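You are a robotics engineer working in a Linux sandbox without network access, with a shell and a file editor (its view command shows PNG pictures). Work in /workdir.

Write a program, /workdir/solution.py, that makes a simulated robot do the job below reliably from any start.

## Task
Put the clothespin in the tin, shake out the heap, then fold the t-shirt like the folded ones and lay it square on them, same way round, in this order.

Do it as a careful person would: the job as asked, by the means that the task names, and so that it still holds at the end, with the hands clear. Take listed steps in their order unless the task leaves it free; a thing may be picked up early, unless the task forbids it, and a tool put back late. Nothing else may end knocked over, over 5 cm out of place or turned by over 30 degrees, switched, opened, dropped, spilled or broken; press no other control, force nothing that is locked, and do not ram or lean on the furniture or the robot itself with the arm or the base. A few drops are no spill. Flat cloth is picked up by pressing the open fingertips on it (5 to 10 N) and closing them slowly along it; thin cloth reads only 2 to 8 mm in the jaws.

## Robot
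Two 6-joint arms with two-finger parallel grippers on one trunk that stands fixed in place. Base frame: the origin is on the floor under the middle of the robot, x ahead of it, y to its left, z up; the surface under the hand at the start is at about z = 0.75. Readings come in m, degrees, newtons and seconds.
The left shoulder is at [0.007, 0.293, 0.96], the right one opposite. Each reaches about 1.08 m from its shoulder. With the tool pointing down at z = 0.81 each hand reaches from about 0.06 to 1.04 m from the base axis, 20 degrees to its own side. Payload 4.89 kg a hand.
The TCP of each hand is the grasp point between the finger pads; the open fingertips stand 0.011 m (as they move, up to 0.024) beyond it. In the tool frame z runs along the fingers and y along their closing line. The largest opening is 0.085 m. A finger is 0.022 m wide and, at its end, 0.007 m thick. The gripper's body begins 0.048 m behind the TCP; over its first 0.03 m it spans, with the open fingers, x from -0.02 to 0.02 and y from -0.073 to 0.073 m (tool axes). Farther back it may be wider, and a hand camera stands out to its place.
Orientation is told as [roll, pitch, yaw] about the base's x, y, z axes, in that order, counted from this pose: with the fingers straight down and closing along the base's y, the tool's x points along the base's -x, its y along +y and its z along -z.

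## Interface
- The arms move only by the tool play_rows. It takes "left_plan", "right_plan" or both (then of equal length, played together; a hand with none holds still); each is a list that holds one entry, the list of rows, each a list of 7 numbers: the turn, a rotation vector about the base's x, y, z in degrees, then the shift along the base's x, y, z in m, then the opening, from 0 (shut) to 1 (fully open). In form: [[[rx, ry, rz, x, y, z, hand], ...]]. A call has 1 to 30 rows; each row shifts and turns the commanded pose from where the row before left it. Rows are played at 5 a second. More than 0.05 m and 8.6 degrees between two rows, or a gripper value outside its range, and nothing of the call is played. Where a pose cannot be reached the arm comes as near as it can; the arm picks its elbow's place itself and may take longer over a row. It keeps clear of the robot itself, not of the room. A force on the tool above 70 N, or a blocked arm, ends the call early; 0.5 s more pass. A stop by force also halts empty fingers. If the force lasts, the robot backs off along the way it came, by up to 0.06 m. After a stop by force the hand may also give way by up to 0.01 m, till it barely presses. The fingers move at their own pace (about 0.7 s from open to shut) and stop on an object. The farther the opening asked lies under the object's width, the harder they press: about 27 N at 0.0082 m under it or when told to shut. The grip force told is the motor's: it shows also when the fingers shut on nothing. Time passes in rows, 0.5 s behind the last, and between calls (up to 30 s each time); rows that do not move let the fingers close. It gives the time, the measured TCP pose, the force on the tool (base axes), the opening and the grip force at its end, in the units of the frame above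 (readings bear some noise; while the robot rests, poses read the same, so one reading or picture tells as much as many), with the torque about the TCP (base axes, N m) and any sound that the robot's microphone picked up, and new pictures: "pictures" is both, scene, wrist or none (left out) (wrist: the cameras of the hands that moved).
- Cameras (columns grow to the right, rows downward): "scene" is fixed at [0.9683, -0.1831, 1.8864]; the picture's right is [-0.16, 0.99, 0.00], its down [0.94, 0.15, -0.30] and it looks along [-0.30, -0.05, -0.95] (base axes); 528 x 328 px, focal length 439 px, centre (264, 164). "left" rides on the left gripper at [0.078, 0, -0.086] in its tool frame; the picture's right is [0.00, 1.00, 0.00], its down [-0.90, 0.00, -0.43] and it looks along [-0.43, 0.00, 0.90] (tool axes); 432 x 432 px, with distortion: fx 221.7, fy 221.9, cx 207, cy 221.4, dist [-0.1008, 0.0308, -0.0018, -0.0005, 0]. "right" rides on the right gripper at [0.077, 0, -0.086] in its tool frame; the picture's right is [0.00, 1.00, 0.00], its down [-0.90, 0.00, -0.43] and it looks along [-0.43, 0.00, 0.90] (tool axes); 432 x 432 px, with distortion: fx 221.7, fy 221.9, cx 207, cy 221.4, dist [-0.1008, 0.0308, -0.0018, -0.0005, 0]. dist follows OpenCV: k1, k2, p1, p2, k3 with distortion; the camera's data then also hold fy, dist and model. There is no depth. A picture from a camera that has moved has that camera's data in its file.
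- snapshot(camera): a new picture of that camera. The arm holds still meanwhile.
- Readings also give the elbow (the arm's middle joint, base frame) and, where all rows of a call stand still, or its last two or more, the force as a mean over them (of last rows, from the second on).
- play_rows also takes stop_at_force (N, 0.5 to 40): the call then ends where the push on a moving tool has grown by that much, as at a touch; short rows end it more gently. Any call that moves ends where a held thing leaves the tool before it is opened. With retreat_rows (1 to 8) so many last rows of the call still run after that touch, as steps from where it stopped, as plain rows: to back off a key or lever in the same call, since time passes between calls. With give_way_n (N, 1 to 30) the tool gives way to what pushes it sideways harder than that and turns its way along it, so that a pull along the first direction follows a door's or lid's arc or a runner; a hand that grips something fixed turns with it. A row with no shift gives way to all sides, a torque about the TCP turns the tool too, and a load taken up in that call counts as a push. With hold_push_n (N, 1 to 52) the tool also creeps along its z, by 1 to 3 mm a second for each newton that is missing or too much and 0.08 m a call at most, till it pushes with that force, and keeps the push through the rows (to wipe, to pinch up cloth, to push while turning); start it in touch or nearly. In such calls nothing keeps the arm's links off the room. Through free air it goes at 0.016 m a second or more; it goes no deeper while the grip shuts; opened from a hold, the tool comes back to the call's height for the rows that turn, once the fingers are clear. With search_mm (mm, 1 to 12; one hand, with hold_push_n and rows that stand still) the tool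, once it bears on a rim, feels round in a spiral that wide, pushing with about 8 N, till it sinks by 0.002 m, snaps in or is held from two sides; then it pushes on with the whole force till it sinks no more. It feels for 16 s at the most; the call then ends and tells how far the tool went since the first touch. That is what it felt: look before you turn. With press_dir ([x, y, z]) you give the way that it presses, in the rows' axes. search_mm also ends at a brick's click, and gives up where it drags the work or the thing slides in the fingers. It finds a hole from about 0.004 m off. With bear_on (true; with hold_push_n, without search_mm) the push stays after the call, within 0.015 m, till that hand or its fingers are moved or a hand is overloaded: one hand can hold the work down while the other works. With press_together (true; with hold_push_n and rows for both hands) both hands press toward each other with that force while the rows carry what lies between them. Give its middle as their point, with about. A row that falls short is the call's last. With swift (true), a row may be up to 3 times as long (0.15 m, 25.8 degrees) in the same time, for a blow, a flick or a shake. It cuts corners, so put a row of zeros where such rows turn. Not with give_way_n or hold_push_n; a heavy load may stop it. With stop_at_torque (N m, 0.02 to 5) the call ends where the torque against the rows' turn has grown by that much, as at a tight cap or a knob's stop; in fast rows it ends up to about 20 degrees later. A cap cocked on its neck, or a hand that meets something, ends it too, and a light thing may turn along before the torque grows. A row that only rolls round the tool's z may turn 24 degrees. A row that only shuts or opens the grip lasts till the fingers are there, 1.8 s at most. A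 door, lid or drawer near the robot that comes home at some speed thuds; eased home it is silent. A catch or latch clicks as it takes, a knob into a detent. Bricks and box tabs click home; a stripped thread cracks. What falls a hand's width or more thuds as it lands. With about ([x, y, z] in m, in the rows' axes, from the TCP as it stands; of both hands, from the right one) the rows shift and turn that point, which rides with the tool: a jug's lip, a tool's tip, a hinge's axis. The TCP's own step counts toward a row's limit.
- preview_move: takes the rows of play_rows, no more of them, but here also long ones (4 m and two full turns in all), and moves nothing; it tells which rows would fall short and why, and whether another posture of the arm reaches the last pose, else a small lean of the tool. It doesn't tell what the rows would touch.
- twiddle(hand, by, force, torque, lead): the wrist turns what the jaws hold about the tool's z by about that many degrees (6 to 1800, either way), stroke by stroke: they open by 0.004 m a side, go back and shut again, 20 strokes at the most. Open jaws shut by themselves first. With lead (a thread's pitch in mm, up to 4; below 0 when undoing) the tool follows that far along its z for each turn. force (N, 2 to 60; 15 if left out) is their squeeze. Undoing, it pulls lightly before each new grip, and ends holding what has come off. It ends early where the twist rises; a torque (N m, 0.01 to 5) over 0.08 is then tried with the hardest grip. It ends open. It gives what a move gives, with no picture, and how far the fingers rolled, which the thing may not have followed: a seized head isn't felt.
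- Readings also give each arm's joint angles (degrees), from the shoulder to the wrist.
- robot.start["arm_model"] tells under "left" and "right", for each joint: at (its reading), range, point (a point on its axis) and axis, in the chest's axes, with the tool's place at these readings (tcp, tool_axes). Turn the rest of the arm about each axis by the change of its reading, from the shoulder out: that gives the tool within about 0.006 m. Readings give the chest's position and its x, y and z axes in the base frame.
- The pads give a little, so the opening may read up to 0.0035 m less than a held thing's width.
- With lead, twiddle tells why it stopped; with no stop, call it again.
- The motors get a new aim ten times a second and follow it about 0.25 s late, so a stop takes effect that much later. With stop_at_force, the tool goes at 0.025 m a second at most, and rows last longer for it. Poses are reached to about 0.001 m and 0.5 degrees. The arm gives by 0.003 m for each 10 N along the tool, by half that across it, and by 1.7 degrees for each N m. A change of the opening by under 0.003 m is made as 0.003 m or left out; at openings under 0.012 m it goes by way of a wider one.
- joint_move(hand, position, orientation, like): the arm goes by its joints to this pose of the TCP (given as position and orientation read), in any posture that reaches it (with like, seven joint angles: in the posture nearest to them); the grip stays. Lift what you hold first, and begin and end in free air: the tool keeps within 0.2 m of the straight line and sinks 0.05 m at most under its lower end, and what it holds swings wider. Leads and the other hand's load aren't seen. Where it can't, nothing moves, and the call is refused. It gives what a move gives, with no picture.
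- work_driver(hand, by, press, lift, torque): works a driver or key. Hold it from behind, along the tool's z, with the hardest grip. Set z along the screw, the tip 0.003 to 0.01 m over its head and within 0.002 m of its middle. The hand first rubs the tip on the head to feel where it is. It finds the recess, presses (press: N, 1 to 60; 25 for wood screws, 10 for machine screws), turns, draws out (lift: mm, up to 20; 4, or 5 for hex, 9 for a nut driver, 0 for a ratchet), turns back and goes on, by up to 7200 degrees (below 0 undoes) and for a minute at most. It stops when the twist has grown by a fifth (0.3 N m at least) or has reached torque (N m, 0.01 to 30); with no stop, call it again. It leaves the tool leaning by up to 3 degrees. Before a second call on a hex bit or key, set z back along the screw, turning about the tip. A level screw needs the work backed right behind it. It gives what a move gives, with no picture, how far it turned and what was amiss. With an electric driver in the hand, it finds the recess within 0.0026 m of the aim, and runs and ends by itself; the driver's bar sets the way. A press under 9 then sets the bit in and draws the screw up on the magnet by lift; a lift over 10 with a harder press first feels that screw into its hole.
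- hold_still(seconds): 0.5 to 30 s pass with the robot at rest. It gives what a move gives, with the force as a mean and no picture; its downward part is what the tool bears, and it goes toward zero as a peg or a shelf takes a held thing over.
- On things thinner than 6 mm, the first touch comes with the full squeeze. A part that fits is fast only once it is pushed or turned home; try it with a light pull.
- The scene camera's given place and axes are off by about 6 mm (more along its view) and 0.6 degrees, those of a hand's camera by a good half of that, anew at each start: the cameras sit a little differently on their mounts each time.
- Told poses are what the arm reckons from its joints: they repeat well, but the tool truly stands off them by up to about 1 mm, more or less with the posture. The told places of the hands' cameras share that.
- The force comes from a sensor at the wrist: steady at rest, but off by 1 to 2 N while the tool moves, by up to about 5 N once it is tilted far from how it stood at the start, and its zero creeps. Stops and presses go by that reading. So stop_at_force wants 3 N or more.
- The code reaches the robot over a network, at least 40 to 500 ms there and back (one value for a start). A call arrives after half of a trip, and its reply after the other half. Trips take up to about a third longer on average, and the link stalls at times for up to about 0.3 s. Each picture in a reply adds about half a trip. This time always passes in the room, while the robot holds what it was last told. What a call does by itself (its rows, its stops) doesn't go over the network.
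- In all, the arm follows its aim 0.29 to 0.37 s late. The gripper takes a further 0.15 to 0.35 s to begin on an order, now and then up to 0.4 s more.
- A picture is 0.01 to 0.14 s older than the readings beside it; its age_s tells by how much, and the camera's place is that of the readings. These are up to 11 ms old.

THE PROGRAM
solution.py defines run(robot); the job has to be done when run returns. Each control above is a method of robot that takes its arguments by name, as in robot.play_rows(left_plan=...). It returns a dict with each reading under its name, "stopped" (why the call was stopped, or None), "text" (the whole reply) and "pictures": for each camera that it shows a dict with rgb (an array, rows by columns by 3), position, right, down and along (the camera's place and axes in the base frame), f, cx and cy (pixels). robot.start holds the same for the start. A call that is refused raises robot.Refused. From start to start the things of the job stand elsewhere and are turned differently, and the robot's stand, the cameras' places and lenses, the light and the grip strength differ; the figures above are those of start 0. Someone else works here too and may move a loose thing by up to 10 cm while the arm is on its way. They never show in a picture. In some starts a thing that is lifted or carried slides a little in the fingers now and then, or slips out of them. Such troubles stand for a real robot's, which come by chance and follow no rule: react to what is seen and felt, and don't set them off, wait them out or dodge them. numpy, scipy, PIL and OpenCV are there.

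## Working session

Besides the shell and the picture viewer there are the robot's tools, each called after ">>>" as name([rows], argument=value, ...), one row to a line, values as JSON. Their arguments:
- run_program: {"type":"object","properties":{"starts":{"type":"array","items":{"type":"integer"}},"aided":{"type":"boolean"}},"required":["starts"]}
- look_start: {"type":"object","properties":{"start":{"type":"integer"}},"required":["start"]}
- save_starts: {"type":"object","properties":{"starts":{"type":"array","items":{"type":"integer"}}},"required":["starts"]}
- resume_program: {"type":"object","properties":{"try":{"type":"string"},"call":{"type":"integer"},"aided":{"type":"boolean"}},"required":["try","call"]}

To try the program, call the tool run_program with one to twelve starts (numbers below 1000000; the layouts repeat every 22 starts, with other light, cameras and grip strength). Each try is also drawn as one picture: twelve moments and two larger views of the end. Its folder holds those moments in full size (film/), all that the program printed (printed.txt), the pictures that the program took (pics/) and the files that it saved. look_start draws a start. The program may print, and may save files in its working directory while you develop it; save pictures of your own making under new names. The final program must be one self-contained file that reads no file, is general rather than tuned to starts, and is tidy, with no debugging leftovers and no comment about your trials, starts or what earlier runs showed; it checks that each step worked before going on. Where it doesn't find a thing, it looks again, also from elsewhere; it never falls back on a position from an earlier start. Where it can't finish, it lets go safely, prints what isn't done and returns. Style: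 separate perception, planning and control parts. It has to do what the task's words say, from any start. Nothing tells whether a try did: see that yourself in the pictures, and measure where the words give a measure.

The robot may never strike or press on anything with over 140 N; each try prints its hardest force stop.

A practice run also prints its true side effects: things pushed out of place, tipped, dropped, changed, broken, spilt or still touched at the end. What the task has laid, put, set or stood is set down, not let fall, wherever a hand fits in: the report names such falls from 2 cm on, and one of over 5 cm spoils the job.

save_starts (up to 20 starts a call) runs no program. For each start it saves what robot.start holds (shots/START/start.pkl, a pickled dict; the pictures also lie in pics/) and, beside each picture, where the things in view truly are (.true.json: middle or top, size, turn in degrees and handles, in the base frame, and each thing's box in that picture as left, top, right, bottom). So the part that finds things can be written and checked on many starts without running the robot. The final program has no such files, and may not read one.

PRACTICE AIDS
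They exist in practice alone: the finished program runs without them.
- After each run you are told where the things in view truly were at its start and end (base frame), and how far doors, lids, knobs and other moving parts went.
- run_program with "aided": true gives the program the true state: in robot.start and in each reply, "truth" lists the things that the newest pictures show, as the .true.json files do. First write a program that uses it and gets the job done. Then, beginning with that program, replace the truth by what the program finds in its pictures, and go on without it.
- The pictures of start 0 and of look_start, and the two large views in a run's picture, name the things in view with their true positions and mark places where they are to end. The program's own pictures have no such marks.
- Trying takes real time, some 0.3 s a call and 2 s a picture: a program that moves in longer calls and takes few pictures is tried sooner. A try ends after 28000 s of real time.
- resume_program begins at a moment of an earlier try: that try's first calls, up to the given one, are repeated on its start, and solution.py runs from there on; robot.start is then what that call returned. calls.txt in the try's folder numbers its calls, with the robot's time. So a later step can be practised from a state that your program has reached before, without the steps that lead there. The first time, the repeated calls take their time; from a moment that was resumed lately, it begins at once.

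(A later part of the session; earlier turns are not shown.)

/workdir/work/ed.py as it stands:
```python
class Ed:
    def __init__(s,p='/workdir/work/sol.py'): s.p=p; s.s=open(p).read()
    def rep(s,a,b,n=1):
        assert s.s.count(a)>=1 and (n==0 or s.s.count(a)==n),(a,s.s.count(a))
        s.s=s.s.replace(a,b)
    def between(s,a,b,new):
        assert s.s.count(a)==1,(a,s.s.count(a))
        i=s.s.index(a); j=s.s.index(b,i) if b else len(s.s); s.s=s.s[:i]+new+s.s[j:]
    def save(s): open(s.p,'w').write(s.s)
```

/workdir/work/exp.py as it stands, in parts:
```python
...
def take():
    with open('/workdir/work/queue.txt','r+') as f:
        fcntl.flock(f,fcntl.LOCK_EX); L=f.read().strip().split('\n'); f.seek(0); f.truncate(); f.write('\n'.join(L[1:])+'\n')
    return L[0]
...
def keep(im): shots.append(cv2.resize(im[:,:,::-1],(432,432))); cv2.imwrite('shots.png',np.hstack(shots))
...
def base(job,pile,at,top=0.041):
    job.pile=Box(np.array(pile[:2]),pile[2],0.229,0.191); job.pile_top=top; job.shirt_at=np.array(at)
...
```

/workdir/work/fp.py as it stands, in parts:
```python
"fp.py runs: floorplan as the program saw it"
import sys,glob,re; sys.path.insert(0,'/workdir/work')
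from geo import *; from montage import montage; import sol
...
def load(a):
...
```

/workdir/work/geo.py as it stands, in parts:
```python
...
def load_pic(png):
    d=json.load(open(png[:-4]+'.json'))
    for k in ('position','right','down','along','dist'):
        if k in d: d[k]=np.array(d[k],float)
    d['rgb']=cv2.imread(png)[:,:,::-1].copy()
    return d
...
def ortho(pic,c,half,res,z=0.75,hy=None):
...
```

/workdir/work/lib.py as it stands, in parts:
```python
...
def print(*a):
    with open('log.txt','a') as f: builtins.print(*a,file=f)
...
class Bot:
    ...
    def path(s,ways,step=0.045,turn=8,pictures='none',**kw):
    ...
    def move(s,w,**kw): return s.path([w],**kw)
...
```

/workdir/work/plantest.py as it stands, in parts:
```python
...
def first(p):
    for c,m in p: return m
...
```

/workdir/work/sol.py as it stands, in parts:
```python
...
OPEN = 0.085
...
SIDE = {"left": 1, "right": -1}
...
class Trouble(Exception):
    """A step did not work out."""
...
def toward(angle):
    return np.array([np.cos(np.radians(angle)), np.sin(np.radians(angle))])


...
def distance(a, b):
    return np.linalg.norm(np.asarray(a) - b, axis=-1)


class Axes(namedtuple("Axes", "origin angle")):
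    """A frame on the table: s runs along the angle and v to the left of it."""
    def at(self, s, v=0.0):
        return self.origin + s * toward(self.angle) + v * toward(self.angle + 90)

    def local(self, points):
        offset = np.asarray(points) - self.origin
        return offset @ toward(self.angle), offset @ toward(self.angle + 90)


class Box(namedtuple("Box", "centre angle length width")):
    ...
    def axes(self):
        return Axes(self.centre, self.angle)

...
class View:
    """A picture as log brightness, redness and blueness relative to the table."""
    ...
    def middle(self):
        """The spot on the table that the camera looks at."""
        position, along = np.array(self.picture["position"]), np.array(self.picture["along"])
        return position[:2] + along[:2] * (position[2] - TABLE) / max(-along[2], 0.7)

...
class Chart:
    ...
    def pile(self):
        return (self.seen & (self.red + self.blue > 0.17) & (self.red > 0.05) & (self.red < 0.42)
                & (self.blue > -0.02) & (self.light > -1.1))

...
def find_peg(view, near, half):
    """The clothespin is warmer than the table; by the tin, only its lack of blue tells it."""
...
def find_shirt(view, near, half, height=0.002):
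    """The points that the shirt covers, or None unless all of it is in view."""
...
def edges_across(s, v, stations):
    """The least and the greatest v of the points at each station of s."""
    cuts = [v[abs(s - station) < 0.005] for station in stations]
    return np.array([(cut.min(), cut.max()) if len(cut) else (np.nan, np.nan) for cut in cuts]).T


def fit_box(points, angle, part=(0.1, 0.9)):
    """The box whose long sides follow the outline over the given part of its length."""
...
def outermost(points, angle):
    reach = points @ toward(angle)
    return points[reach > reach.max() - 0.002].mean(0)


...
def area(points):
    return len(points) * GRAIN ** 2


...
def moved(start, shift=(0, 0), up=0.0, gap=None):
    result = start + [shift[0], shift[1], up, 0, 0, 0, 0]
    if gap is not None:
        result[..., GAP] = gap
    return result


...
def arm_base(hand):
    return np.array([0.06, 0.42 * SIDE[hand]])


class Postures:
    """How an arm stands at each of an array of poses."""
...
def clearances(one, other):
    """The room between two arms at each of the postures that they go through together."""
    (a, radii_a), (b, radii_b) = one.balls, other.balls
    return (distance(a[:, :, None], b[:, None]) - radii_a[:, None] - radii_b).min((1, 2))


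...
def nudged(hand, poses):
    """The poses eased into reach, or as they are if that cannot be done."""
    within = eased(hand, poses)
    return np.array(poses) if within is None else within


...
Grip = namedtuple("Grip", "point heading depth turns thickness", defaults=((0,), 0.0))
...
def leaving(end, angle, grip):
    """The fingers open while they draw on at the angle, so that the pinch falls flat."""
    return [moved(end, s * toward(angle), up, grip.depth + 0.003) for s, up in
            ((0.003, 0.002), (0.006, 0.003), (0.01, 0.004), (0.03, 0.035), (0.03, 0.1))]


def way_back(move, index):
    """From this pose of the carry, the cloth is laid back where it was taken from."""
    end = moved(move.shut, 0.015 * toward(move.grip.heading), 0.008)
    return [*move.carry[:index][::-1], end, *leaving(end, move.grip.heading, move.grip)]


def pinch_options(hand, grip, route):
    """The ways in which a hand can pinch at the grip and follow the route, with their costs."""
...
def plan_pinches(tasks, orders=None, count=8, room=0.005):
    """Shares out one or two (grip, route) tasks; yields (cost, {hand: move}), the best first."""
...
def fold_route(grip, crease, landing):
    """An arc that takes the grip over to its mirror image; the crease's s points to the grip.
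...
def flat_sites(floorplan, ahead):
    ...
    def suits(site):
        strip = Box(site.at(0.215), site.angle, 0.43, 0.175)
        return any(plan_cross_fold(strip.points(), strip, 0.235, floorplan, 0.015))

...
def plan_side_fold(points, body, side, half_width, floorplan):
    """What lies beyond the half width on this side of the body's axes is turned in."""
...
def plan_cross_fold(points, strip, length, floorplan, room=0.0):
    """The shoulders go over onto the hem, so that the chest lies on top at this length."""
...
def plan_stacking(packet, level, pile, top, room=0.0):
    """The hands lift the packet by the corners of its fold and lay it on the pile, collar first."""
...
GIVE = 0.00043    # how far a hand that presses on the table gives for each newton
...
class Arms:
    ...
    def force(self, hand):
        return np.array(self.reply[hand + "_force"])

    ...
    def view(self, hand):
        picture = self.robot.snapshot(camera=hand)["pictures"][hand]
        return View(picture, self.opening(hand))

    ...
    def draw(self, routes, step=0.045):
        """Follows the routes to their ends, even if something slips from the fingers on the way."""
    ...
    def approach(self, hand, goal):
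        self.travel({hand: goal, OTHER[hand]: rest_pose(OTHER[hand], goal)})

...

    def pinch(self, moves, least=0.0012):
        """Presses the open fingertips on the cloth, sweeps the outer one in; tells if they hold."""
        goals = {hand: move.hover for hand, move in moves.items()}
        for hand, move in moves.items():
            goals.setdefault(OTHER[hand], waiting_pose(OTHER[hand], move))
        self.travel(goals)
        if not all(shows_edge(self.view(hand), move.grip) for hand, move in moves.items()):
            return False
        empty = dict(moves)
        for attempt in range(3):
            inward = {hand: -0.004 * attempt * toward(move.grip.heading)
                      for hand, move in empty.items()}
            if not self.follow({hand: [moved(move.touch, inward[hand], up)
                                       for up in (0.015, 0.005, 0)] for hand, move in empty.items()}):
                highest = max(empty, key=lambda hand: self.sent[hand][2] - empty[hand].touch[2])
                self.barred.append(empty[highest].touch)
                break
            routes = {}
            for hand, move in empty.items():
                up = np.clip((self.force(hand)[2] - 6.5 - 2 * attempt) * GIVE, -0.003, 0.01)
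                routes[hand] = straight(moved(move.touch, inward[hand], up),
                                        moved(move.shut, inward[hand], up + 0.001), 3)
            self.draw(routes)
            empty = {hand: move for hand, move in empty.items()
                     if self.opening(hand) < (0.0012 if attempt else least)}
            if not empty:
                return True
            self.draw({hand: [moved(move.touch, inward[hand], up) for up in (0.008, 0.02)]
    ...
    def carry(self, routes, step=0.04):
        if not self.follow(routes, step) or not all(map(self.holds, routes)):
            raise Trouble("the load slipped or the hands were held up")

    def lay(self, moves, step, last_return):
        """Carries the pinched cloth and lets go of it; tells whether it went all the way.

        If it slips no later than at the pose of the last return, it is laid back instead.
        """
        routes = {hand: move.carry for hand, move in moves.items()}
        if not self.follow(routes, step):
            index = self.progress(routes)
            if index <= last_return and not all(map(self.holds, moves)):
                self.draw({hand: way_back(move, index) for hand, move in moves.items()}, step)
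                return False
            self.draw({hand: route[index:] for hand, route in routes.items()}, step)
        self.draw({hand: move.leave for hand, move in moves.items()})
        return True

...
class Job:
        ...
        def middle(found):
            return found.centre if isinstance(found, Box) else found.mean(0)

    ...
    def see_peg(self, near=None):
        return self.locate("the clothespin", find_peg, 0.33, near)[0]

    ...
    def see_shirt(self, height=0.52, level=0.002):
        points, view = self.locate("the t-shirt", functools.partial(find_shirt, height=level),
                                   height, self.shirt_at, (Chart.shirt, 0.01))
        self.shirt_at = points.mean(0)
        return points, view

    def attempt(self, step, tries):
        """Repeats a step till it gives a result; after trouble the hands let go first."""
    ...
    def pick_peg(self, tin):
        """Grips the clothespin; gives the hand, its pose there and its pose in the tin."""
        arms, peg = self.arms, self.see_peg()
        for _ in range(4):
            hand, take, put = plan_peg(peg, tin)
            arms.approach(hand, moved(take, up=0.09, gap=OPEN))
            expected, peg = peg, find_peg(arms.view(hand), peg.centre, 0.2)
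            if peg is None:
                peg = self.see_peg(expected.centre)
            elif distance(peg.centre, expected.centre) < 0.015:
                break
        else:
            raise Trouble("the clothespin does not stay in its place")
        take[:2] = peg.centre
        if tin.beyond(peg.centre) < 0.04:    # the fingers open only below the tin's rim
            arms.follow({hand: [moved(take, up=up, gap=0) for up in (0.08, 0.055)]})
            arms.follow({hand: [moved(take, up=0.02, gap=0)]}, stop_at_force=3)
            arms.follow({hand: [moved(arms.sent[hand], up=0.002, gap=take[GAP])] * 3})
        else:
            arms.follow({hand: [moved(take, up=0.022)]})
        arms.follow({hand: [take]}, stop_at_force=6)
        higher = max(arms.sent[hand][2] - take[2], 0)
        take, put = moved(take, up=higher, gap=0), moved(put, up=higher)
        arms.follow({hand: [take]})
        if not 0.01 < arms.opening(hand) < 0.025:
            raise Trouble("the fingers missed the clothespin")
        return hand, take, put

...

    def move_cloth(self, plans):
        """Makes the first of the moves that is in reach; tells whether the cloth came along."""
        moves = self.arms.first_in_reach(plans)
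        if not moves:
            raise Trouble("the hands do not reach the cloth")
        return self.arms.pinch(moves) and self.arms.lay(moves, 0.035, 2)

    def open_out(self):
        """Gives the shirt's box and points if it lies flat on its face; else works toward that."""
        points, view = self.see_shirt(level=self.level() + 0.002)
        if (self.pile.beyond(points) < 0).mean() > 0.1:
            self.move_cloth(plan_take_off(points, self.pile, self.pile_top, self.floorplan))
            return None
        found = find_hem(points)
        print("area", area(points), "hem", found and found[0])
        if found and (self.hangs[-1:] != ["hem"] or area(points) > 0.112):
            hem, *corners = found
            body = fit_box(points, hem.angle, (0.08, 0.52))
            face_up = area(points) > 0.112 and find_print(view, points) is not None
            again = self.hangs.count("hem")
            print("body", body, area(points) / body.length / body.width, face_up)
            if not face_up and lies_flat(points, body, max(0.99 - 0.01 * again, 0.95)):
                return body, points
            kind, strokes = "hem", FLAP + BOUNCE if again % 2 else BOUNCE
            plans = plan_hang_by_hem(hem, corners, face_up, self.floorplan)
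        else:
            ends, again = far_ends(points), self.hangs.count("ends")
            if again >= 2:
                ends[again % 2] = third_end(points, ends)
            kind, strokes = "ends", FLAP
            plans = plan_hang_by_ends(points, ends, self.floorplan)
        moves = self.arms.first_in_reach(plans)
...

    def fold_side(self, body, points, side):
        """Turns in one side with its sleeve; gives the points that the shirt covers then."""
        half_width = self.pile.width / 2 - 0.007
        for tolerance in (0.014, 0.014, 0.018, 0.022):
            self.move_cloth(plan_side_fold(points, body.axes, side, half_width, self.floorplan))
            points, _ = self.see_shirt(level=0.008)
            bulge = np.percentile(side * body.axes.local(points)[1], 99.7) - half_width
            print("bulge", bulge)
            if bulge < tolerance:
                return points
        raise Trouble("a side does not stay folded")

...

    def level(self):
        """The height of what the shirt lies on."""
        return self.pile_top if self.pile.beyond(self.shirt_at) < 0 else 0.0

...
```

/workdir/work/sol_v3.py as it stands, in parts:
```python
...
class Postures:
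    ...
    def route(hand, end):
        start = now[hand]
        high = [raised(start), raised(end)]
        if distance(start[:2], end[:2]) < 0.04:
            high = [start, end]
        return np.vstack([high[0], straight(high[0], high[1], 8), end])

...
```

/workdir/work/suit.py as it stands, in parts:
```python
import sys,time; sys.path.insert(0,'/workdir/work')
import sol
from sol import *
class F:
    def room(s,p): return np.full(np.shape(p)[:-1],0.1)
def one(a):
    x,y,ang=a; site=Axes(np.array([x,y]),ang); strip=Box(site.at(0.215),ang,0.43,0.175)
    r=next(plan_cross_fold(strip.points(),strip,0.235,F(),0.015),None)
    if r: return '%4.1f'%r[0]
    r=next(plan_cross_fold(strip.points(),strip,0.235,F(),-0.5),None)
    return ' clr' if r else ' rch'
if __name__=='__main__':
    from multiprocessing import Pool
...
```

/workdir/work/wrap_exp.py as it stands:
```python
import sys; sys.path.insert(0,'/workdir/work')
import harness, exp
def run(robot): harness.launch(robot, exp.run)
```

```bash
cd /workdir && cat > work/pinchstat.py <<'E'
import glob,re,sys
f=lambda s:[(h,float(z),float(fz),float(o)) for h,z,fz,o in re.findall(r'([LR]) \[[^,]*, [^,]*, ([^\]]*)\] \[[^\]]*\] F\[[^,]*, [^,]*, ([^\]]*)\] o([0-9.]*)',s)]
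for d in sorted(glob.glob('/workdir/runs/0[456]*_start*')):
    if d[-12:-9]<(sys.argv[1] if len(sys.argv)>1 else '047'): continue
    try: L=open(d+'/log.txt').read().split('\n')
    except: continue
    L=[l for l in L if l.startswith('#') or l.startswith('  *')]
    on=False
    for i,l in enumerate(L):
        if l.startswith('  *'): on='* strip' in l; continue
        if on and re.search(r'n4 (draw<)?pinch<',l) and i+2<len(L):
            a,b=f(l),f(L[i+1])
            print(d[-12:],l.split()[0],' | '.join('%s F%.1f>%.1f o%.4f'%(x[0],x[2],y[2],y[3]) for x,y in zip(a,b)), 'SLIP' if 'left the tool' in L[i+2] and 'lay<' in L[i+2] else '')
E
python3 work/pinchstat.py | tail -70
```

```text
047_start174 #9 L F3.7>4.3 o0.0019 | R F2.8>3.7 o0.0019 
048_start224 #160 L F5.7>4.1 o0.0020 | R F3.7>3.9 o0.0035 
048_start226 #116 L F6.4>2.7 o0.0016 | R F4.7>3.7 o0.0016 
048_start227 #105 L F1.3>5.6 o0.0029 | R F3.3>4.3 o0.0016 
048_start229 #303 L F6.6>3.7 o0.0029 | R F0.8>3.1 o0.0029 
048_start230 #273 L F5.3>3.6 o0.0000 | R F3.5>5.0 o0.0022 
048_start232 #108 L F2.2>4.8 o0.0027 | R F4.0>4.4 o0.0000 
049_start233 #109 L F1.1>3.8 o0.0028 | R F3.9>4.4 o0.0019 
049_start234 #108 L F5.4>4.6 o0.0035 | R F3.6>5.0 o0.0049 
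049_start235 #138 L F2.0>5.1 o0.0024 | R F4.0>4.4 o0.0021 
049_start236 #111 L F2.3>4.7 o0.0029 | R F4.8>4.6 o0.0017 
049_start239 #108 L F4.0>4.0 o0.0016 | R F4.2>3.7 o0.0000 
049_start241 #108 L F3.0>4.4 o0.0020 | R F4.7>4.2 o0.0000 
049_start244 #128 L F2.8>4.4 o0.0021 | R F3.9>4.9 o0.0023 
049_start251 #148 L F6.1>5.4 o0.0021 | R F4.8>4.6 o0.0021 
053_start264 #107 L F0.9>4.3 o0.0024 | R F3.2>3.3 o0.0032 
053_start265 #149 L F3.3>3.6 o0.0035 | R F4.3>5.6 o0.0040 
053_start266 #124 L F2.9>4.6 o0.0029 | R F3.3>4.8 o0.0017 
053_start267 #159 L F6.8>6.1 o0.0015 | R F6.8>3.2 o0.0000 
053_start270 #107 L F3.4>3.6 o0.0019 | R F3.0>5.1 o0.0024 
053_start277 #107 L F5.0>3.5 o0.0028 | R F3.9>2.8 o0.0000 
053_start278 #107 L F5.6>5.1 o0.0020 | R F4.7>4.3 o0.0027 
054_start264 #107 L F1.4>5.8 o0.0021 | R F3.5>4.5 o0.0028 
054_start267 #138 L F5.0>4.5 o0.0015 | R F4.2>5.2 o0.0011 
054_start273 #121 L F4.2>4.8 o0.0020 | R F4.6>4.7 o0.0028 
054_start290 #126 L F3.9>5.3 o0.0000 | R F4.9>5.8 o0.0020 
054_start297 #107 L F3.5>3.8 o0.0031 | R F0.2>3.9 o0.0031 
054_start307 #107 L F3.4>4.1 o0.0025 | R F3.5>4.3 o0.0013 SLIP
```

```bash
cd /workdir && cp work/sol.py work/sol_v8.py && cat > work/e1.py <<'E'
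import sys; sys.path.insert(0,'/workdir/work')
from ed import Ed
e=Ed()
e.rep('''            expected, peg = peg, find_peg(arms.view(hand), peg.centre, 0.2)
            if peg is None:
                peg = self.see_peg(expected.centre)
            elif distance(peg.centre, expected.centre) < 0.015:
                break
        else:
            raise Trouble("the clothespin does not stay in its place")
        take[:2] = peg.centre
''','''            expected, close_up = peg.centre, find_peg(arms.view(hand), peg.centre, 0.2)
            peg = close_up or self.see_peg(expected)
            if distance(peg.centre, expected) < 0.015:
                break
        else:
            raise Trouble("the clothespin does not stay in its place")
        take[:2] = peg.centre
        if not close_up:
            arms.approach(hand, moved(take, up=0.09, gap=OPEN))
''')
e.rep('''def way_back(move, index):
    """From this pose of the carry, the cloth is laid back where it was taken from."""
    end = moved(move.shut, 0.015 * toward(move.grip.heading), 0.008)
    return [*move.carry[:index][::-1], end, *leaving(end, move.grip.heading, move.grip)]
''','''def way_back(hand, move, index):
    """From this pose of the carry, the cloth is laid back where it was taken from."""
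    end = moved(move.shut, 0.015 * toward(move.grip.heading), 0.008)
    return nudged(hand, [*move.carry[:index][::-1], end,
                         *leaving(end, move.grip.heading, move.grip)])
''')
e.rep('''    def pinch(self, moves, least=0.0012):
        """Presses the open fingertips on the cloth, sweeps the outer one in; tells if they hold."""
''','''    def pinch(self, moves, least=0.0012, press=6.5):
        """Presses the open fingertips on the cloth, sweeps the outer one in; tells if they hold."""
''')
e.rep("(self.force(hand)[2] - 6.5 - 2 * attempt) * GIVE, -0.003, 0.01)","(self.force(hand)[2] - press - 2 * attempt) * GIVE, -0.004, 0.01)")
e.rep('''                self.draw({hand: way_back(move, index) for hand, move in moves.items()}, step)
''','''                self.draw({hand: way_back(hand, moves[hand], index) for hand in moves}, step)
''')
e.rep('''    def move_cloth(self, plans):''','''    def move_cloth(self, plans, **pinch):''')
e.rep("return self.arms.pinch(moves) and self.arms.lay(moves, 0.035, 2)","return self.arms.pinch(moves, **pinch) and self.arms.lay(moves, 0.035, 2)")
e.rep('''        """Gives the shirt's box and points if it lies flat on its face; else works toward that."""''',
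      '''        """Gives the box of the shirt's body if it lies flat on its face; else works toward that."""''')
e.rep("                return body, points\n","                return body\n")
e.between("    def fold_side(self, body, points, side):","    def level(self):",'''    def fold_side(self, body, side):
        """Tells whether this side is turned in with its sleeve; else works toward that."""
        points, _ = self.see_shirt(level=0.008)
        half_width = self.pile.width / 2 - 0.004
        bulge = np.percentile(side * body.axes.local(points)[1], 99.7) - half_width
        print("bulge", bulge)
        if bulge < 0.013:
            return True
        self.move_cloth(plan_side_fold(points, body.axes, side, half_width, self.floorplan))
        return False

    def fold_across(self, body):
        """Turns the shoulders over onto the hem; tells whether they came along."""
        points, _ = self.see_shirt(level=0.008)
        strip = fit_box(points, body.angle)
        print("strip", strip, area(points) / strip.length / strip.width)
        if abs(strip.width + 0.01 - self.pile.width) > 0.035 or strip.length < body.length - 0.04:
            raise Trouble("the sides are not folded straight")
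        plans = plan_cross_fold(points, strip, self.pile.length + 0.009, self.floorplan)
        folded = self.move_cloth(plans, least=0.0015, press=8.5)
        if folded:
            self.shirt_at, self.collar = strip.axes.at(-0.12), strip.angle + 180
        return folded

    def fold(self):
        body = self.attempt(self.open_out, 8)
        self.hangs = []
        for side in (1, -1):
            self.attempt(functools.partial(self.fold_side, body, side), 7)
        self.attempt(functools.partial(self.fold_across, body), 4)

''')
e.rep("plan_cross_fold(strip.points(), strip, 0.235, floorplan, 0.015)","plan_cross_fold(strip.points(), strip, 0.24, floorplan, 0.015)")
e.save()
E
python3 work/e1.py; cat work/fp.py | head -30; cat work/geo.py | head -40; ls runs/054_start306/pics | head -80 | tr '\n' ' '
```

```text
"fp.py runs: floorplan as the program saw it"
import sys,glob,re; sys.path.insert(0,'/workdir/work')
from geo import *; from montage import montage; import sol
from sol import *
def load(a):
    d=glob.glob('/workdir/runs/'+a+'*')[0]; lines=open(d+'/log.txt').read().split('\n')
    snaps=[i for i,l in enumerate(lines) if 'snapshot' in l and l.startswith('#')]
    fs=[f for f in sorted(glob.glob(d+'/pics/*.png')) if '/000_' not in f][-len(snaps):]
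    ip=[i for i,l in enumerate(lines) if l.startswith('  * pile')][0]
    k0=max(j for j,s in enumerate(snaps) if s<ip); k1=max(j for j,s in enumerate(snaps) if 'survey' in lines[s])
    vs=[View(load_pic(f),0.085) for f in fs[k0:k1+1]]
    pc=np.array([float(x) for x in re.search(r'\[(.*?)\]',lines[ip]).group(1).split(',')])
    for v in vs[::-1][2:]:
        p=find_shirt(v,v.middle(),0.5)
        if p is not None: break
    c=p.mean(0)+0.45*(pc-p.mean(0))
    return Floorplan(vs,c),vs,c,p,pc
if __name__=='__main__':
    ims=[];lab=[]
    for a in sys.argv[1:]:
        f,vs,c,p,pc=load(a)
        im=np.dstack([(255*(1-f.crowding)).astype(np.uint8)]*3).copy()
        for i,site in enumerate(itertools.islice(choose_sites(f,FLAT_OUTLINE,FLAT_SPOTS,0),1)):
            P=np.array([site.at(*q) for q in FLAT_OUTLINE+[(s,-v) for s,v in FLAT_OUTLINE[::-1]]]); print(a,site)
            cv2.polylines(im,[np.round((P-f.xy[0,0])/f.step)[:,::-1].astype(np.int32)],True,(0,0,255))
        ims.append(cv2.resize(im[::-1,::-1],(300,300),interpolation=cv2.INTER_NEAREST)); lab.append(a[-3:])
    cv2.imwrite('/workdir/work/o.png',montage(ims,min(5,len(ims)),1,lab))
import numpy as np, cv2, json, pickle
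def load_pic(png):
    d=json.load(open(png[:-4]+'.json'))
    for k in ('position','right','down','along','dist'):
        if k in d: d[k]=np.array(d[k],float)
    d['rgb']=cv2.imread(png)[:,:,::-1].copy()
    return d
def project(pic,P):
    P=np.asarray(P,float)
    d=P-pic['position']
    z=d@pic['along']; z=np.where(z<1e-3,1e-3,z)
    x=d@pic['right']/z; y=d@pic['down']/z
    if pic.get('dist') is not None:
        k1,k2,p1,p2,k3=pic['dist']; r2=x*x+y*y
        s=1+k1*r2+k2*r2*r2+k3*r2**3
        x,y=x*s+2*p1*x*y+p2*(r2+2*x*x), y*s+p1*(r2+2*y*y)+2*p2*x*y
    return np.stack([pic['cx']+pic['f']*x,pic['cy']+pic.get('fy',pic['f'])*y],-1)
def ortho(pic,c,half,res,z=0.75,hy=None):
    "top view: up = +x, left = +y"
    hy=hy or half
    xs=c[0]+half-np.arange(int(2*half/res))*res
    ys=c[1]+hy-np.arange(int(2*hy/res))*res
    X,Y=np.meshgrid(xs,ys,indexing='ij')
    uv=project(pic,np.stack([X,Y,np.full_like(X,z)],-1)).astype(np.float32)
    return cv2.remap(pic['rgb'],uv[...,0],uv[...,1],cv2.INTER_CUBIC)
000_left.json 000_left.png 000_right.json 000_right.png 000_scene.json 000_scene.png 003_left.json 003_left.png 007_left.json 007_left.png 010_left.json 010_left.png 017_left.json 017_left.png 024_left.json 024_left.png 028_left.json 028_left.png 037_left.json 037_left.png 040_left.json 040_left.png 044_left.json 044_left.png 047_left.json 047_left.png 051_left.json 051_left.png 056_left.json 056_left.png 065_left.json 065_left.png 069_left.json 069_left.png 075_left.json 075_left.png 076_right.json 076_right.png 091_left.json 091_left.png 096_left.json 096_left.png 097_right.json 097_right.png 111_left.json 111_left.png 114_left.json 114_left.png 118_left.json 118_left.png 126_left.json 126_left.png 131_left.json 131_left.png 140_left.json 140_left.png 152_left.json 152_left.png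 160_left.json 160_left.png 164_left.json 164_left.png 172_left.json 172_left.png 176_left.json 176_left.png 184_left.json 184_left.png 189_left.json 189_left.png 196_left.json 196_left.png 201_left.json 201_left.png 205_left.json 205_left.png 206_right.json 206_right.png 222_left.json 222_left.png 
```

```bash
cd /workdir && cat > work/t1.py <<'E'
import sys,glob; sys.path.insert(0,'/workdir/work')
from geo import *; import fp; from sol import *
def pic(a,call):
    d=glob.glob('/workdir/runs/'+a+'*')[0]; lines=open(d+'/log.txt').read().split('\n')
    snaps=[l for l in lines if 'snapshot' in l and l.startswith('#')]
    fs=[f for f in sorted(glob.glob(d+'/pics/*.png')) if '/000_' not in f][-len(snaps):]
    return load_pic(fs[[l.split()[0] for l in snaps].index('#%d'%call)])
if __name__=='__main__':
    f=fp.load('054_start306')[0]
    v=View(pic('054_start306',114),0.085); p=find_shirt(v,v.middle(),0.42,0.008)
    body=Axes(np.array([0.576,0.369]),21.39)
    import sol
    o=sol.plan_pinches
    for room in (0.005,0.02,0.035,0.05):
      sol.plan_pinches=lambda tasks: o(tasks,room=room)
      print(room)
      for c,m in plan_side_fold(p,body,-1,0.087,f):
        if len(m)<2: continue
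        P=[Postures(h,np.array([m[h].hover,m[h].touch,m[h].shut,*m[h].carry,*m[h].leave])) for h in SIDE]
        print(round(c,2),[(h,m[h].grip.point.round(2),m[h].shut[3:6].round(),m[h].carry[-1,3:6].round()) for h in SIDE],clearances(*P).round(3))
E
python3 work/t1.py | sed 's/array//g; s/  */ /g' | cut -c1-260
```

```text
0.005
1.62 [('left', ([0.45, 0.18]), ([21., 0., 0.]), ([ 21., 11., -28.])), ('right', ([0.74, 0.23]), ([201., 9., 4.]), ([201., 28., 20.]))] [0.071 0.071 0.072 0.071 0.057 0.043 0.036 0.027 0.02 0.021 0.017 0.017
 0.024 0.024]
1.62 [('left', ([0.45, 0.18]), ([21., 0., 0.]), ([ 21., 11., -28.])), ('right', ([0.74, 0.23]), ([21., 9., 4.]), ([21., 28., 20.]))] [0.071 0.071 0.072 0.071 0.057 0.043 0.036 0.027 0.02 0.021 0.017 0.017
 0.024 0.024]
1.78 [('left', ([0.45, 0.18]), ([21., -9., -4.]), ([ 21., 11., -28.])), ('right', ([0.74, 0.23]), ([201., 9., 4.]), ([201., 28., 20.]))] [0.033 0.033 0.034 0.039 0.033 0.028 0.028 0.024 0.02 0.021 0.017 0.017
 0.024 0.024]
1.78 [('left', ([0.45, 0.18]), ([21., -9., -4.]), ([ 21., 11., -28.])), ('right', ([0.74, 0.23]), ([21., 9., 4.]), ([21., 28., 20.]))] [0.033 0.033 0.034 0.039 0.033 0.028 0.028 0.024 0.02 0.021 0.017 0.017
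 0.024 0.024]
1.78 [('left', ([0.45, 0.18]), ([21., 9., 4.]), ([ 21., 11., -28.])), ('right', ([0.74, 0.23]), ([201., 9., 4.]), ([201., 28., 20.]))] [0.107 0.11 0.111 0.105 0.083 0.06 0.045 0.03 0.02 0.021 0.017 0.017
 0.024 0.024]
1.78 [('left', ([0.45, 0.18]), ([21., 9., 4.]), ([ 21., 11., -28.])), ('right', ([0.74, 0.23]), ([21., 9., 4.]), ([21., 28., 20.]))] [0.107 0.11 0.111 0.105 0.083 0.06 0.045 0.03 0.02 0.021 0.017 0.017
 0.024 0.024]
1.98 [('left', ([0.45, 0.18]), ([-174., 0., 0.]), ([-144., 11., -28.])), ('right', ([0.74, 0.23]), ([201., 9., 4.]), ([201., 28., 20.]))] [0.076 0.076 0.072 0.071 0.057 0.043 0.036 0.027 0.02 0.021 0.017 0.017
 0.018 0.018]
1.98 [('left', ([0.45, 0.18]), ([-174., 0., 0.]), ([-144., 11., -28.])), ('right', ([0.74, 0.23]), ([21., 9., 4.]), ([21., 28., 20.]))] [0.075 0.075 0.069 0.068 0.057 0.043 0.036 0.027 0.02 0.021 0.017 0.017
 0.018 0.018]
0.02
2.94 [('left', ([0.45, 0.18]), ([21., 0., 0.]), ([ 21., 11., -28.])), ('right', ([0.74, 0.23]), ([201., 9., 4.]), ([201., 17., 24.]))] [0.071 0.071 0.072 0.086 0.085 0.08 0.077 0.07 0.068 0.065 0.061 0.062
 0.057 0.051]
2.94 [('left', ([0.45, 0.18]), ([21., 0., 0.]), ([ 21., 11., -28.])), ('right', ([0.74, 0.23]), ([21., 9., 4.]), ([21., 17., 24.]))] [0.071 0.071 0.072 0.086 0.085 0.08 0.077 0.07 0.068 0.065 0.061 0.062
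 0.057 0.051]
3.1 [('left', ([0.45, 0.18]), ([21., -9., -4.]), ([ 21., 11., -28.])), ('right', ([0.74, 0.23]), ([201., 9., 4.]), ([201., 17., 24.]))] [0.033 0.033 0.034 0.055 0.063 0.065 0.069 0.067 0.068 0.065 0.061 0.062
 0.057 0.051]
3.1 [('left', ([0.45, 0.18]), ([21., -9., -4.]), ([ 21., 11., -28.])), ('right', ([0.74, 0.23]), ([21., 9., 4.]), ([21., 17., 24.]))] [0.033 0.033 0.034 0.055 0.063 0.065 0.069 0.067 0.068 0.065 0.061 0.062
 0.057 0.051]
3.1 [('left', ([0.45, 0.18]), ([21., 9., 4.]), ([ 21., 11., -28.])), ('right', ([0.74, 0.23]), ([201., 9., 4.]), ([201., 17., 24.]))] [0.107 0.11 0.111 0.119 0.11 0.097 0.085 0.073 0.068 0.065 0.061 0.062
 0.057 0.051]
3.1 [('left', ([0.45, 0.18]), ([21., 9., 4.]), ([ 21., 11., -28.])), ('right', ([0.74, 0.23]), ([21., 9., 4.]), ([21., 17., 24.]))] [0.107 0.11 0.111 0.119 0.11 0.097 0.085 0.073 0.068 0.065 0.061 0.062
 0.057 0.051]
3.3 [('left', ([0.45, 0.18]), ([21., 0., 0.]), ([ 21., 11., -28.])), ('right', ([0.74, 0.23]), ([ 6., 10., 1.]), ([36., 17., 24.]))] [0.062 0.062 0.068 0.078 0.079 0.077 0.076 0.069 0.068 0.065 0.061 0.062
 0.057 0.051]
3.3 [('left', ([0.45, 0.18]), ([21., 0., 0.]), ([ 21., 11., -28.])), ('right', ([0.74, 0.23]), ([36., 8., 6.]), ([ 6., 17., 24.]))] [0.082 0.082 0.078 0.092 0.09 0.084 0.079 0.071 0.068 0.065 0.061 0.062
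 0.057 0.051]
0.035
2.94 [('left', ([0.45, 0.18]), ([21., 0., 0.]), ([ 21., 11., -28.])), ('right', ([0.74, 0.23]), ([201., 9., 4.]), ([201., 17., 24.]))] [0.071 0.071 0.072 0.086 0.085 0.08 0.077 0.07 0.068 0.065 0.061 0.062
 0.057 0.051]
2.94 [('left', ([0.45, 0.18]), ([21., 0., 0.]), ([ 21., 11., -28.])), ('right', ([0.74, 0.23]), ([21., 9., 4.]), ([21., 17., 24.]))] [0.071 0.071 0.072 0.086 0.085 0.08 0.077 0.07 0.068 0.065 0.061 0.062
 0.057 0.051]
3.1 [('left', ([0.45, 0.18]), ([21., 9., 4.]), ([ 21., 11., -28.])), ('right', ([0.74, 0.23]), ([201., 9., 4.]), ([201., 17., 24.]))] [0.107 0.11 0.111 0.119 0.11 0.097 0.085 0.073 0.068 0.065 0.061 0.062
 0.057 0.051]
3.1 [('left', ([0.45, 0.18]), ([21., 9., 4.]), ([ 21., 11., -28.])), ('right', ([0.74, 0.23]), ([21., 9., 4.]), ([21., 17., 24.]))] [0.107 0.11 0.111 0.119 0.11 0.097 0.085 0.073 0.068 0.065 0.061 0.062
 0.057 0.051]
3.3 [('left', ([0.45, 0.18]), ([21., 0., 0.]), ([ 21., 11., -28.])), ('right', ([0.74, 0.23]), ([ 6., 10., 1.]), ([36., 17., 24.]))] [0.062 0.062 0.068 0.078 0.079 0.077 0.076 0.069 0.068 0.065 0.061 0.062
 0.057 0.051]
3.3 [('left', ([0.45, 0.18]), ([21., 0., 0.]), ([ 21., 11., -28.])), ('right', ([0.74, 0.23]), ([36., 8., 6.]), ([ 6., 17., 24.]))] [0.082 0.082 0.078 0.092 0.09 0.084 0.079 0.071 0.068 0.065 0.061 0.062
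 0.057 0.051]
3.3 [('left', ([0.45, 0.18]), ([-174., 0., 0.]), ([-144., 11., -28.])), ('right', ([0.74, 0.23]), ([201., 9., 4.]), ([201., 17., 24.]))] [0.076 0.076 0.072 0.086 0.085 0.08 0.077 0.07 0.068 0.062 0.061 0.062
 0.05 0.044]
3.3 [('left', ([0.45, 0.18]), ([-174., 0., 0.]), ([-144., 11., -28.])), ('right', ([0.74, 0.23]), ([21., 9., 4.]), ([21., 17., 24.]))] [0.075 0.075 0.069 0.073 0.069 0.057 0.047 0.043 0.049 0.048 0.046 0.046
 0.047 0.044]
0.05
2.94 [('left', ([0.45, 0.18]), ([21., 0., 0.]), ([ 21., 11., -28.])), ('right', ([0.74, 0.23]), ([201., 9., 4.]), ([201., 17., 24.]))] [0.071 0.071 0.072 0.086 0.085 0.08 0.077 0.07 0.068 0.065 0.061 0.062
 0.057 0.051]
2.94 [('left', ([0.45, 0.18]), ([21., 0., 0.]), ([ 21., 11., -28.])), ('right', ([0.74, 0.23]), ([21., 9., 4.]), ([21., 17., 24.]))] [0.071 0.071 0.072 0.086 0.085 0.08 0.077 0.07 0.068 0.065 0.061 0.062
 0.057 0.051]
3.1 [('left', ([0.45, 0.18]), ([21., 9., 4.]), ([ 21., 11., -28.])), ('right', ([0.74, 0.23]), ([201., 9., 4.]), ([201., 17., 24.]))] [0.107 0.11 0.111 0.119 0.11 0.097 0.085 0.073 0.068 0.065 0.061 0.062
 0.057 0.051]
3.1 [('left', ([0.45, 0.18]), ([21., 9., 4.]), ([ 21., 11., -28.])), ('right', ([0.74, 0.23]), ([21., 9., 4.]), ([21., 17., 24.]))] [0.107 0.11 0.111 0.119 0.11 0.097 0.085 0.073 0.068 0.065 0.061 0.062
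 0.057 0.051]
3.3 [('left', ([0.45, 0.18]), ([21., 0., 0.]), ([ 21., 11., -28.])), ('right', ([0.74, 0.23]), ([ 6., 10., 1.]), ([36., 17., 24.]))] [0.062 0.062 0.068 0.078 0.079 0.077 0.076 0.069 0.068 0.065 0.061 0.062
 0.057 0.051]
3.3 [('left', ([0.45, 0.18]), ([21., 0., 0.]), ([ 21., 11., -28.])), ('right', ([0.74, 0.23]), ([36., 8., 6.]), ([ 6., 17., 24.]))] [0.082 0.082 0.078 0.092 0.09 0.084 0.079 0.071 0.068 0.065 0.061 0.062
 0.057 0.051]
3.3 [('left', ([0.45, 0.18]), ([36., 0., 0.]), ([ 6., 11., -28.])), ('right', ([0.74, 0.23]), ([201., 9., 4.]), ([201., 17., 24.]))] [0.066 0.066 0.072 0.086 0.085 0.08 0.077 0.07 0.068 0.065 0.061 0.062
 0.062 0.059]
3.3 [('left', ([0.45, 0.18]), ([36., 0., 0.]), ([ 6., 11., -28.])), ('right', ([0.74, 0.23]), ([21., 9., 4.]), ([21., 17., 24.]))] [0.066 0.066 0.072 0.086 0.085 0.08 0.077 0.07 0.068 0.065 0.061 0.062
 0.062 0.059]
```

```bash
cd /workdir && cat > work/e1.py <<'E'
import sys; sys.path.insert(0,'/workdir/work')
from ed import Ed
e=Ed()
e.between("def plan_pinches(","def fold_route(",'''def plan_pinches(tasks, orders=None, count=8, room=0.005):
    """Shares out one or two (grip, route) tasks; yields {hand: move}, the best first.

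    The last few plans leave much more room between the arms, in case the robot asks for that.
    """
    def shared(order):
        bias = sum(0.3 * distance(task[0].point, arm_base(h)) for h, task in zip(order, tasks))
        options = [list(itertools.islice(pinch_options(hand, *task), 30))
                   for hand, task in zip(order, tasks)]
        for choice in sorted(itertools.product(*options), key=lambda c: sum(o[0] for o in c)):
            costs, moves, postures = zip(*choice)
            between = clearances(*postures).min() if len(moves) > 1 else np.inf
            if between > room:
                yield bias + sum(costs), between, dict(zip(order, moves))

    orders = orders or itertools.permutations(SIDE, len(tasks))
    plans = heapq.merge(*map(shared, orders), key=lambda plan: plan[0])
    yield from (moves for _, _, moves in itertools.islice(plans, count))
    yield from itertools.islice((moves for _, between, moves in plans if between > room + 0.035),
                                count // 2)


''')
e.rep("return len(next(plan_side_fold(outline, site, side, 0.08, floorplan), (0, {}))[1])","return len(next(plan_side_fold(outline, site, side, 0.085, floorplan), {}))")
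e.rep('''                       for _, moves in plan_stacking(''','''                       for moves in plan_stacking(''')
e.rep("        for _, moves in plans:\n","        for moves in plans:\n")
e.save()
E
python3 work/e1.py; grep -n "_, m" work/sites.py work/suit.py; cat >> work/exp.py <<'E'

import fp
def f306(job):
    base(job,(0.447,0.005,7.9),(0.576,0.369),0.04); job.floorplan=fp.load('054_start306')[0]
    points,_=job.see_shirt(); return fit_box(points,21.4,(0.08,0.52)),points
def top(job,c):
    from geo import ortho
    im=ortho(job.views[-1].picture,c,0.28,0.0013,0.758); keep(np.clip(im*(200/np.percentile(im,90)),0,255).astype(np.uint8))
def one(job,start,order,over=0.0,sides=(1,-1),mid=0.0,landing=0.016):
    box,points=start(job); body=box.axes; hw=0.0905
    for side in sides:
        crease=Axes(body.at(0,side*hw),body.angle+side*90)
        inward,up=-toward(crease.angle),toward(body.angle)
        for which in order:
            flap=points[crease.local(points)[0]>0.012]
            if not len(flap): continue
            s=body.local(flap)[0]
            if which=='corner':
                flap=flap[s<-box.length/2+0.08]
                if not len(flap): continue
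                corner=outermost(flap,crease.angle+side*60)
                grip=Grip(corner+0.027*inward+0.022*up,crease.angle,0.027,tuple(side*t for t in(0,15,30,45,-15)))
            elif which=='cuff':
                grip=Grip(outermost(flap,crease.angle-side*15)+0.029*inward,crease.angle,0.029,(0,15,-15,30,-30))
            else:
                grip=Grip(outermost(flap[abs(s-mid)<0.01],crease.angle)+0.027*inward,crease.angle,0.027,(0,15,-15))
            cr=crease._replace(origin=crease.at(-over/2*(which=='corner')))
            sol.print(which,'radius',crease.local(grip.point)[0])
            if crease.local(grip.point)[0]<0.01: continue
            job.move_cloth(plan_pinches([(grip,fold_route(grip,cr,landing))]))
            points,_=job.see_shirt(level=0.008); top(job,box.centre)
            s,v=body.local(points); lo,hi=edges_across(s,v,np.linspace(-0.19,0.19,9))
            sol.print('edge',side,np.round((hi if side>0 else -lo)-hw,3))
E
cp work/wrap_exp.py solution.py; echo "one(job,f306,('cuff','corner'))" > work/queue.txt; head -100 runs/054_start306/calls.txt | tail -15 | cut -c1-150
```

```text
86 184.6 s preview_move
87 188.1 s play_rows
88 188.4 s snapshot
89 188.9 s preview_move
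90 191.0 s play_rows
91 191.3 s snapshot
92 193.8 s preview_move
93 194.1 s preview_move
94 196.6 s play_rows
95 196.9 s snapshot
96 198.7 s play_rows
97 201.2 s play_rows
98 203.4 s play_rows
99 205.5 s play_rows
100 205.9 s preview_move
```

>>> resume_program(try="054_start306", call=91)

```text
start 306: the program ran to its end; ended at 238 s after 36 calls; force stops 0; side effects: none; picture: runs/055_start306/film.png
truly, at the start (base frame, m): clothespin middle [0.441, 0.399, 0.758], turned -19.0 degrees; peg tin top [0.664, 0.12, 0.754], turned -93.0 degrees; blue t-shirt middle [0.402, 0.773, 0.782], its own corners (two of the hem, then the upper outer ends) [[0.413, 0.695, 0.751], [0.399, 0.766, 0.751], [0.495, 0.831, 0.751], [0.33, 0.712, 0.751]], the middle of its top edge [0.417, 0.859, 0.755], 21% lying open; folded t-shirt middle [0.447, 0.009, 0.781], turned -83.0 degrees; folded t-shirt middle [0.449, 0.004, 0.76], turned -86.0 degrees; tin middle [0.664, 0.12, 0.767], turned -93.0 degrees
truly, at the end (base frame, m): clothespin middle [0.669, 0.12, 0.762], turned -93.0 degrees; peg tin top [0.664, 0.12, 0.754], turned -93.0 degrees; blue t-shirt middle [0.584, 0.378, 0.758], its own corners (two of the hem, then the upper outer ends) [[0.411, 0.205, 0.776], [0.395, 0.344, 0.775], [0.652, 0.464, 0.768], [0.668, 0.429, 0.771]], the middle of its top edge [0.759, 0.467, 0.752], 55% lying open; glue bottle collar middle [0.88, -0.345, 0.9], turned -128.0 degrees; folded t-shirt middle [0.447, 0.009, 0.781], turned -83.0 degrees; folded t-shirt middle [0.449, 0.004, 0.76], turned -86.0 degrees; glue bottle middle [0.88, -0.345, 0.827], turned -128.0 degrees
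```

```bash
cd /workdir && grep '  \*' runs/055_start306/log.txt | cut -c1-200; tail -1 runs/055_start306/log.txt
```

```text
  * variant one(job,f306,('cuff','corner'))
  * cuff radius 0.07054257562567721
  * edge 1 [ 0.031  0.058  0.045  0.024 -0.    -0.008 -0.01  -0.01  -0.008]
  * corner radius 0.03229642576143176
  * edge 1 [-0.012 -0.01   0.001 -0.002 -0.006 -0.009 -0.009 -0.01  -0.009]
  * cuff radius 0.10126362215736692
  * edge -1 [ 0.029  0.025  0.02   0.014  0.007  0.001 -0.002 -0.001 -0.015]
  * corner radius -0.003226503171122234
END Sat Dec 26 03:22:47 2026 wall 114
```

View /workdir/runs/055_start306/shots.png

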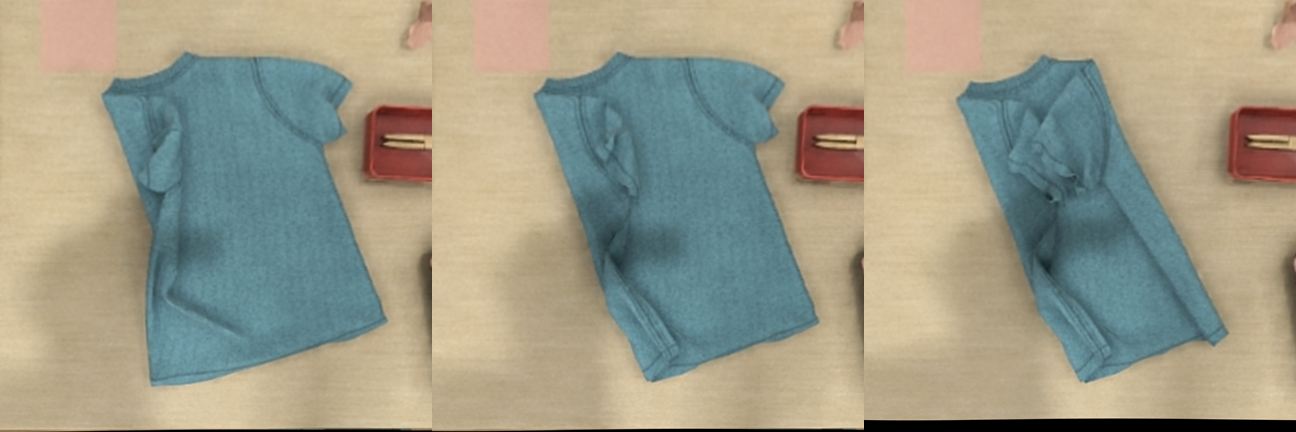

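```bash
cd /workdir && echo "one(job,f306,('mid','cuff','corner'),mid=0.0)" > work/queue.txt
```

```text
(no output)
```

>>> resume_program(try="054_start306", call=91)

```text
start 306: the program ran to its end; ended at 280 s after 69 calls; force stops 0; side effects: none; picture: runs/056_start306/film.png
truly, at the start (base frame, m): clothespin middle [0.441, 0.399, 0.758], turned -19.0 degrees; peg tin top [0.664, 0.12, 0.754], turned -93.0 degrees; blue t-shirt middle [0.402, 0.773, 0.782], its own corners (two of the hem, then the upper outer ends) [[0.413, 0.695, 0.751], [0.399, 0.766, 0.751], [0.495, 0.831, 0.751], [0.33, 0.712, 0.751]], the middle of its top edge [0.417, 0.859, 0.755], 21% lying open; folded t-shirt middle [0.447, 0.009, 0.781], turned -83.0 degrees; folded t-shirt middle [0.449, 0.004, 0.76], turned -86.0 degrees; tin middle [0.664, 0.12, 0.767], turned -93.0 degrees
truly, at the end (base frame, m): clothespin middle [0.669, 0.12, 0.762], turned -93.0 degrees; peg tin top [0.664, 0.12, 0.754], turned -93.0 degrees; blue t-shirt middle [0.579, 0.373, 0.761], its own corners (two of the hem, then the upper outer ends) [[0.428, 0.219, 0.785], [0.393, 0.391, 0.773], [0.629, 0.485, 0.791], [0.626, 0.345, 0.775]], the middle of its top edge [0.762, 0.456, 0.752], 53% lying open; glue bottle collar middle [0.88, -0.345, 0.9], turned -128.0 degrees; folded t-shirt middle [0.447, 0.009, 0.781], turned -83.0 degrees; folded t-shirt middle [0.449, 0.004, 0.76], turned -86.0 degrees; glue bottle middle [0.88, -0.345, 0.827], turned -128.0 degrees
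```

```bash
cd /workdir && grep '  \*' runs/056_start306/log.txt | cut -c1-200; tail -1 runs/056_start306/log.txt
```

```text
  * variant one(job,f306,('mid','cuff','corner'),mid=0.0)
  * mid radius 0.042501561102054
  * edge 1 [-0.001  0.061  0.04   0.012 -0.009  0.046  0.058  0.041  0.003]
  * cuff radius 0.025674672156093824
  * edge 1 [-0.007  0.059  0.041  0.012 -0.009  0.002  0.002 -0.003 -0.007]
  * corner radius 0.02214684476838302
  * edge 1 [-0.013 -0.007  0.005  0.009 -0.009  0.002  0.004 -0.003 -0.008]
  * mid radius 0.03877382901292124
  * edge -1 [ 0.051  0.05   0.023  0.013  0.015  0.069  0.059  0.036 -0.02 ]
  * cuff radius 0.030796290415320206
  * edge -1 [ 0.05   0.049  0.023  0.014  0.013  0.011  0.006  0.003 -0.015]
  * corner radius 0.02632230729036266
  * edge -1 [ 0.025  0.007  0.012  0.015  0.012  0.011  0.006  0.003 -0.015]
END Sat Dec 26 03:27:37 2026 wall 219
```

View /workdir/runs/056_start306/shots.png

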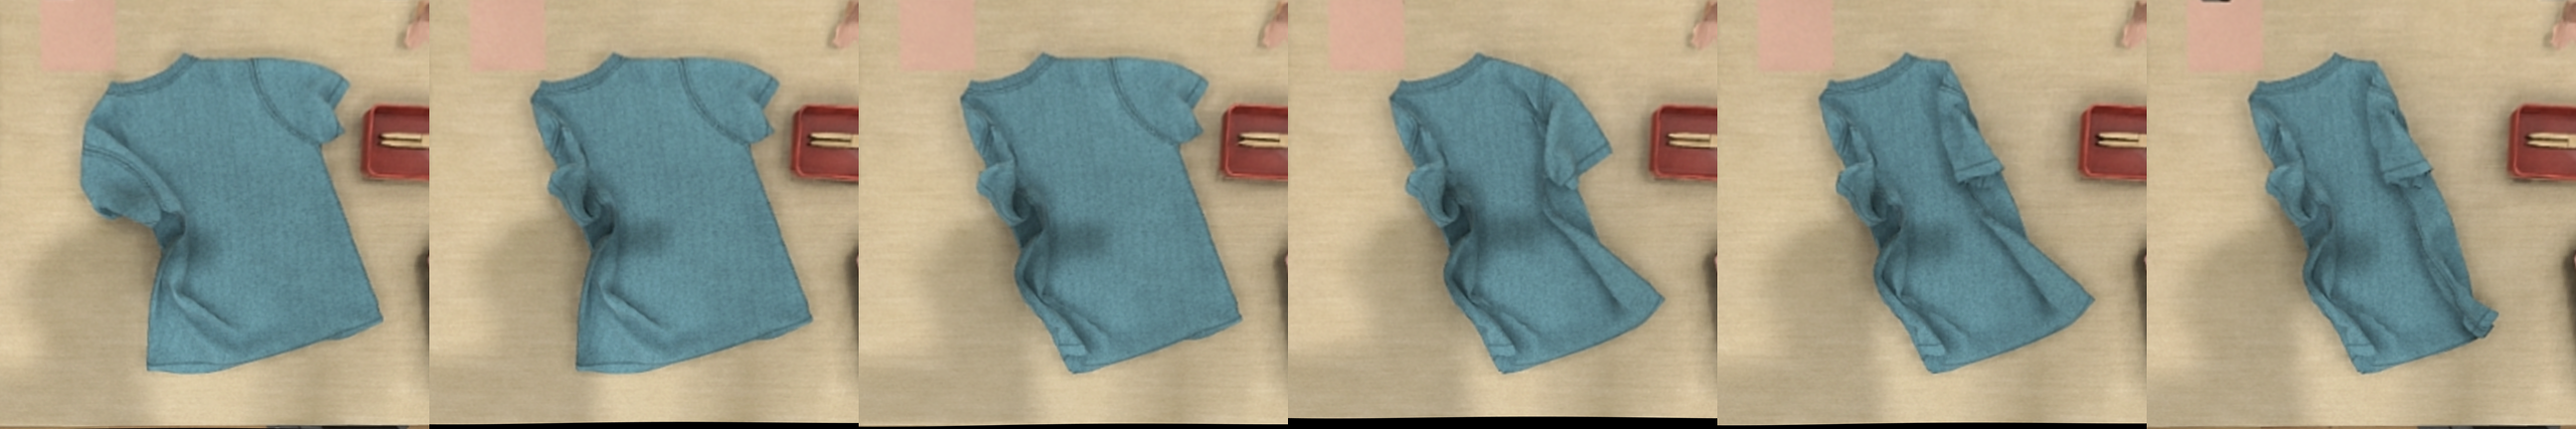

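```bash
cd /workdir && python3 - <<'E'
s=open('work/exp.py').read()
s=s.replace("mid=0.0,landing=0.016):","mid=0.0,landing=0.016,pull={}):")
s=s.replace("""            job.move_cloth(plan_pinches([(grip,fold_route(grip,cr,landing))]))
""","""            route=fold_route(grip,cr,landing); route.poses[:,:2]+=np.outer((1-np.cos(np.pi*np.linspace(0,1,7)[1:]))/2,pull.get(which,0)*up)
            job.move_cloth(plan_pinches([(grip,route)]))
""")
open('work/exp.py','w').write(s)
E
printf "one(job,f306,('cuff','corner'),pull={'cuff':0.035})\none(job,f306,('corner','cuff'),over=0.016,pull={'corner':-0.012,'cuff':0.01})\n" > work/queue.txt
```

```text
(no output)
```

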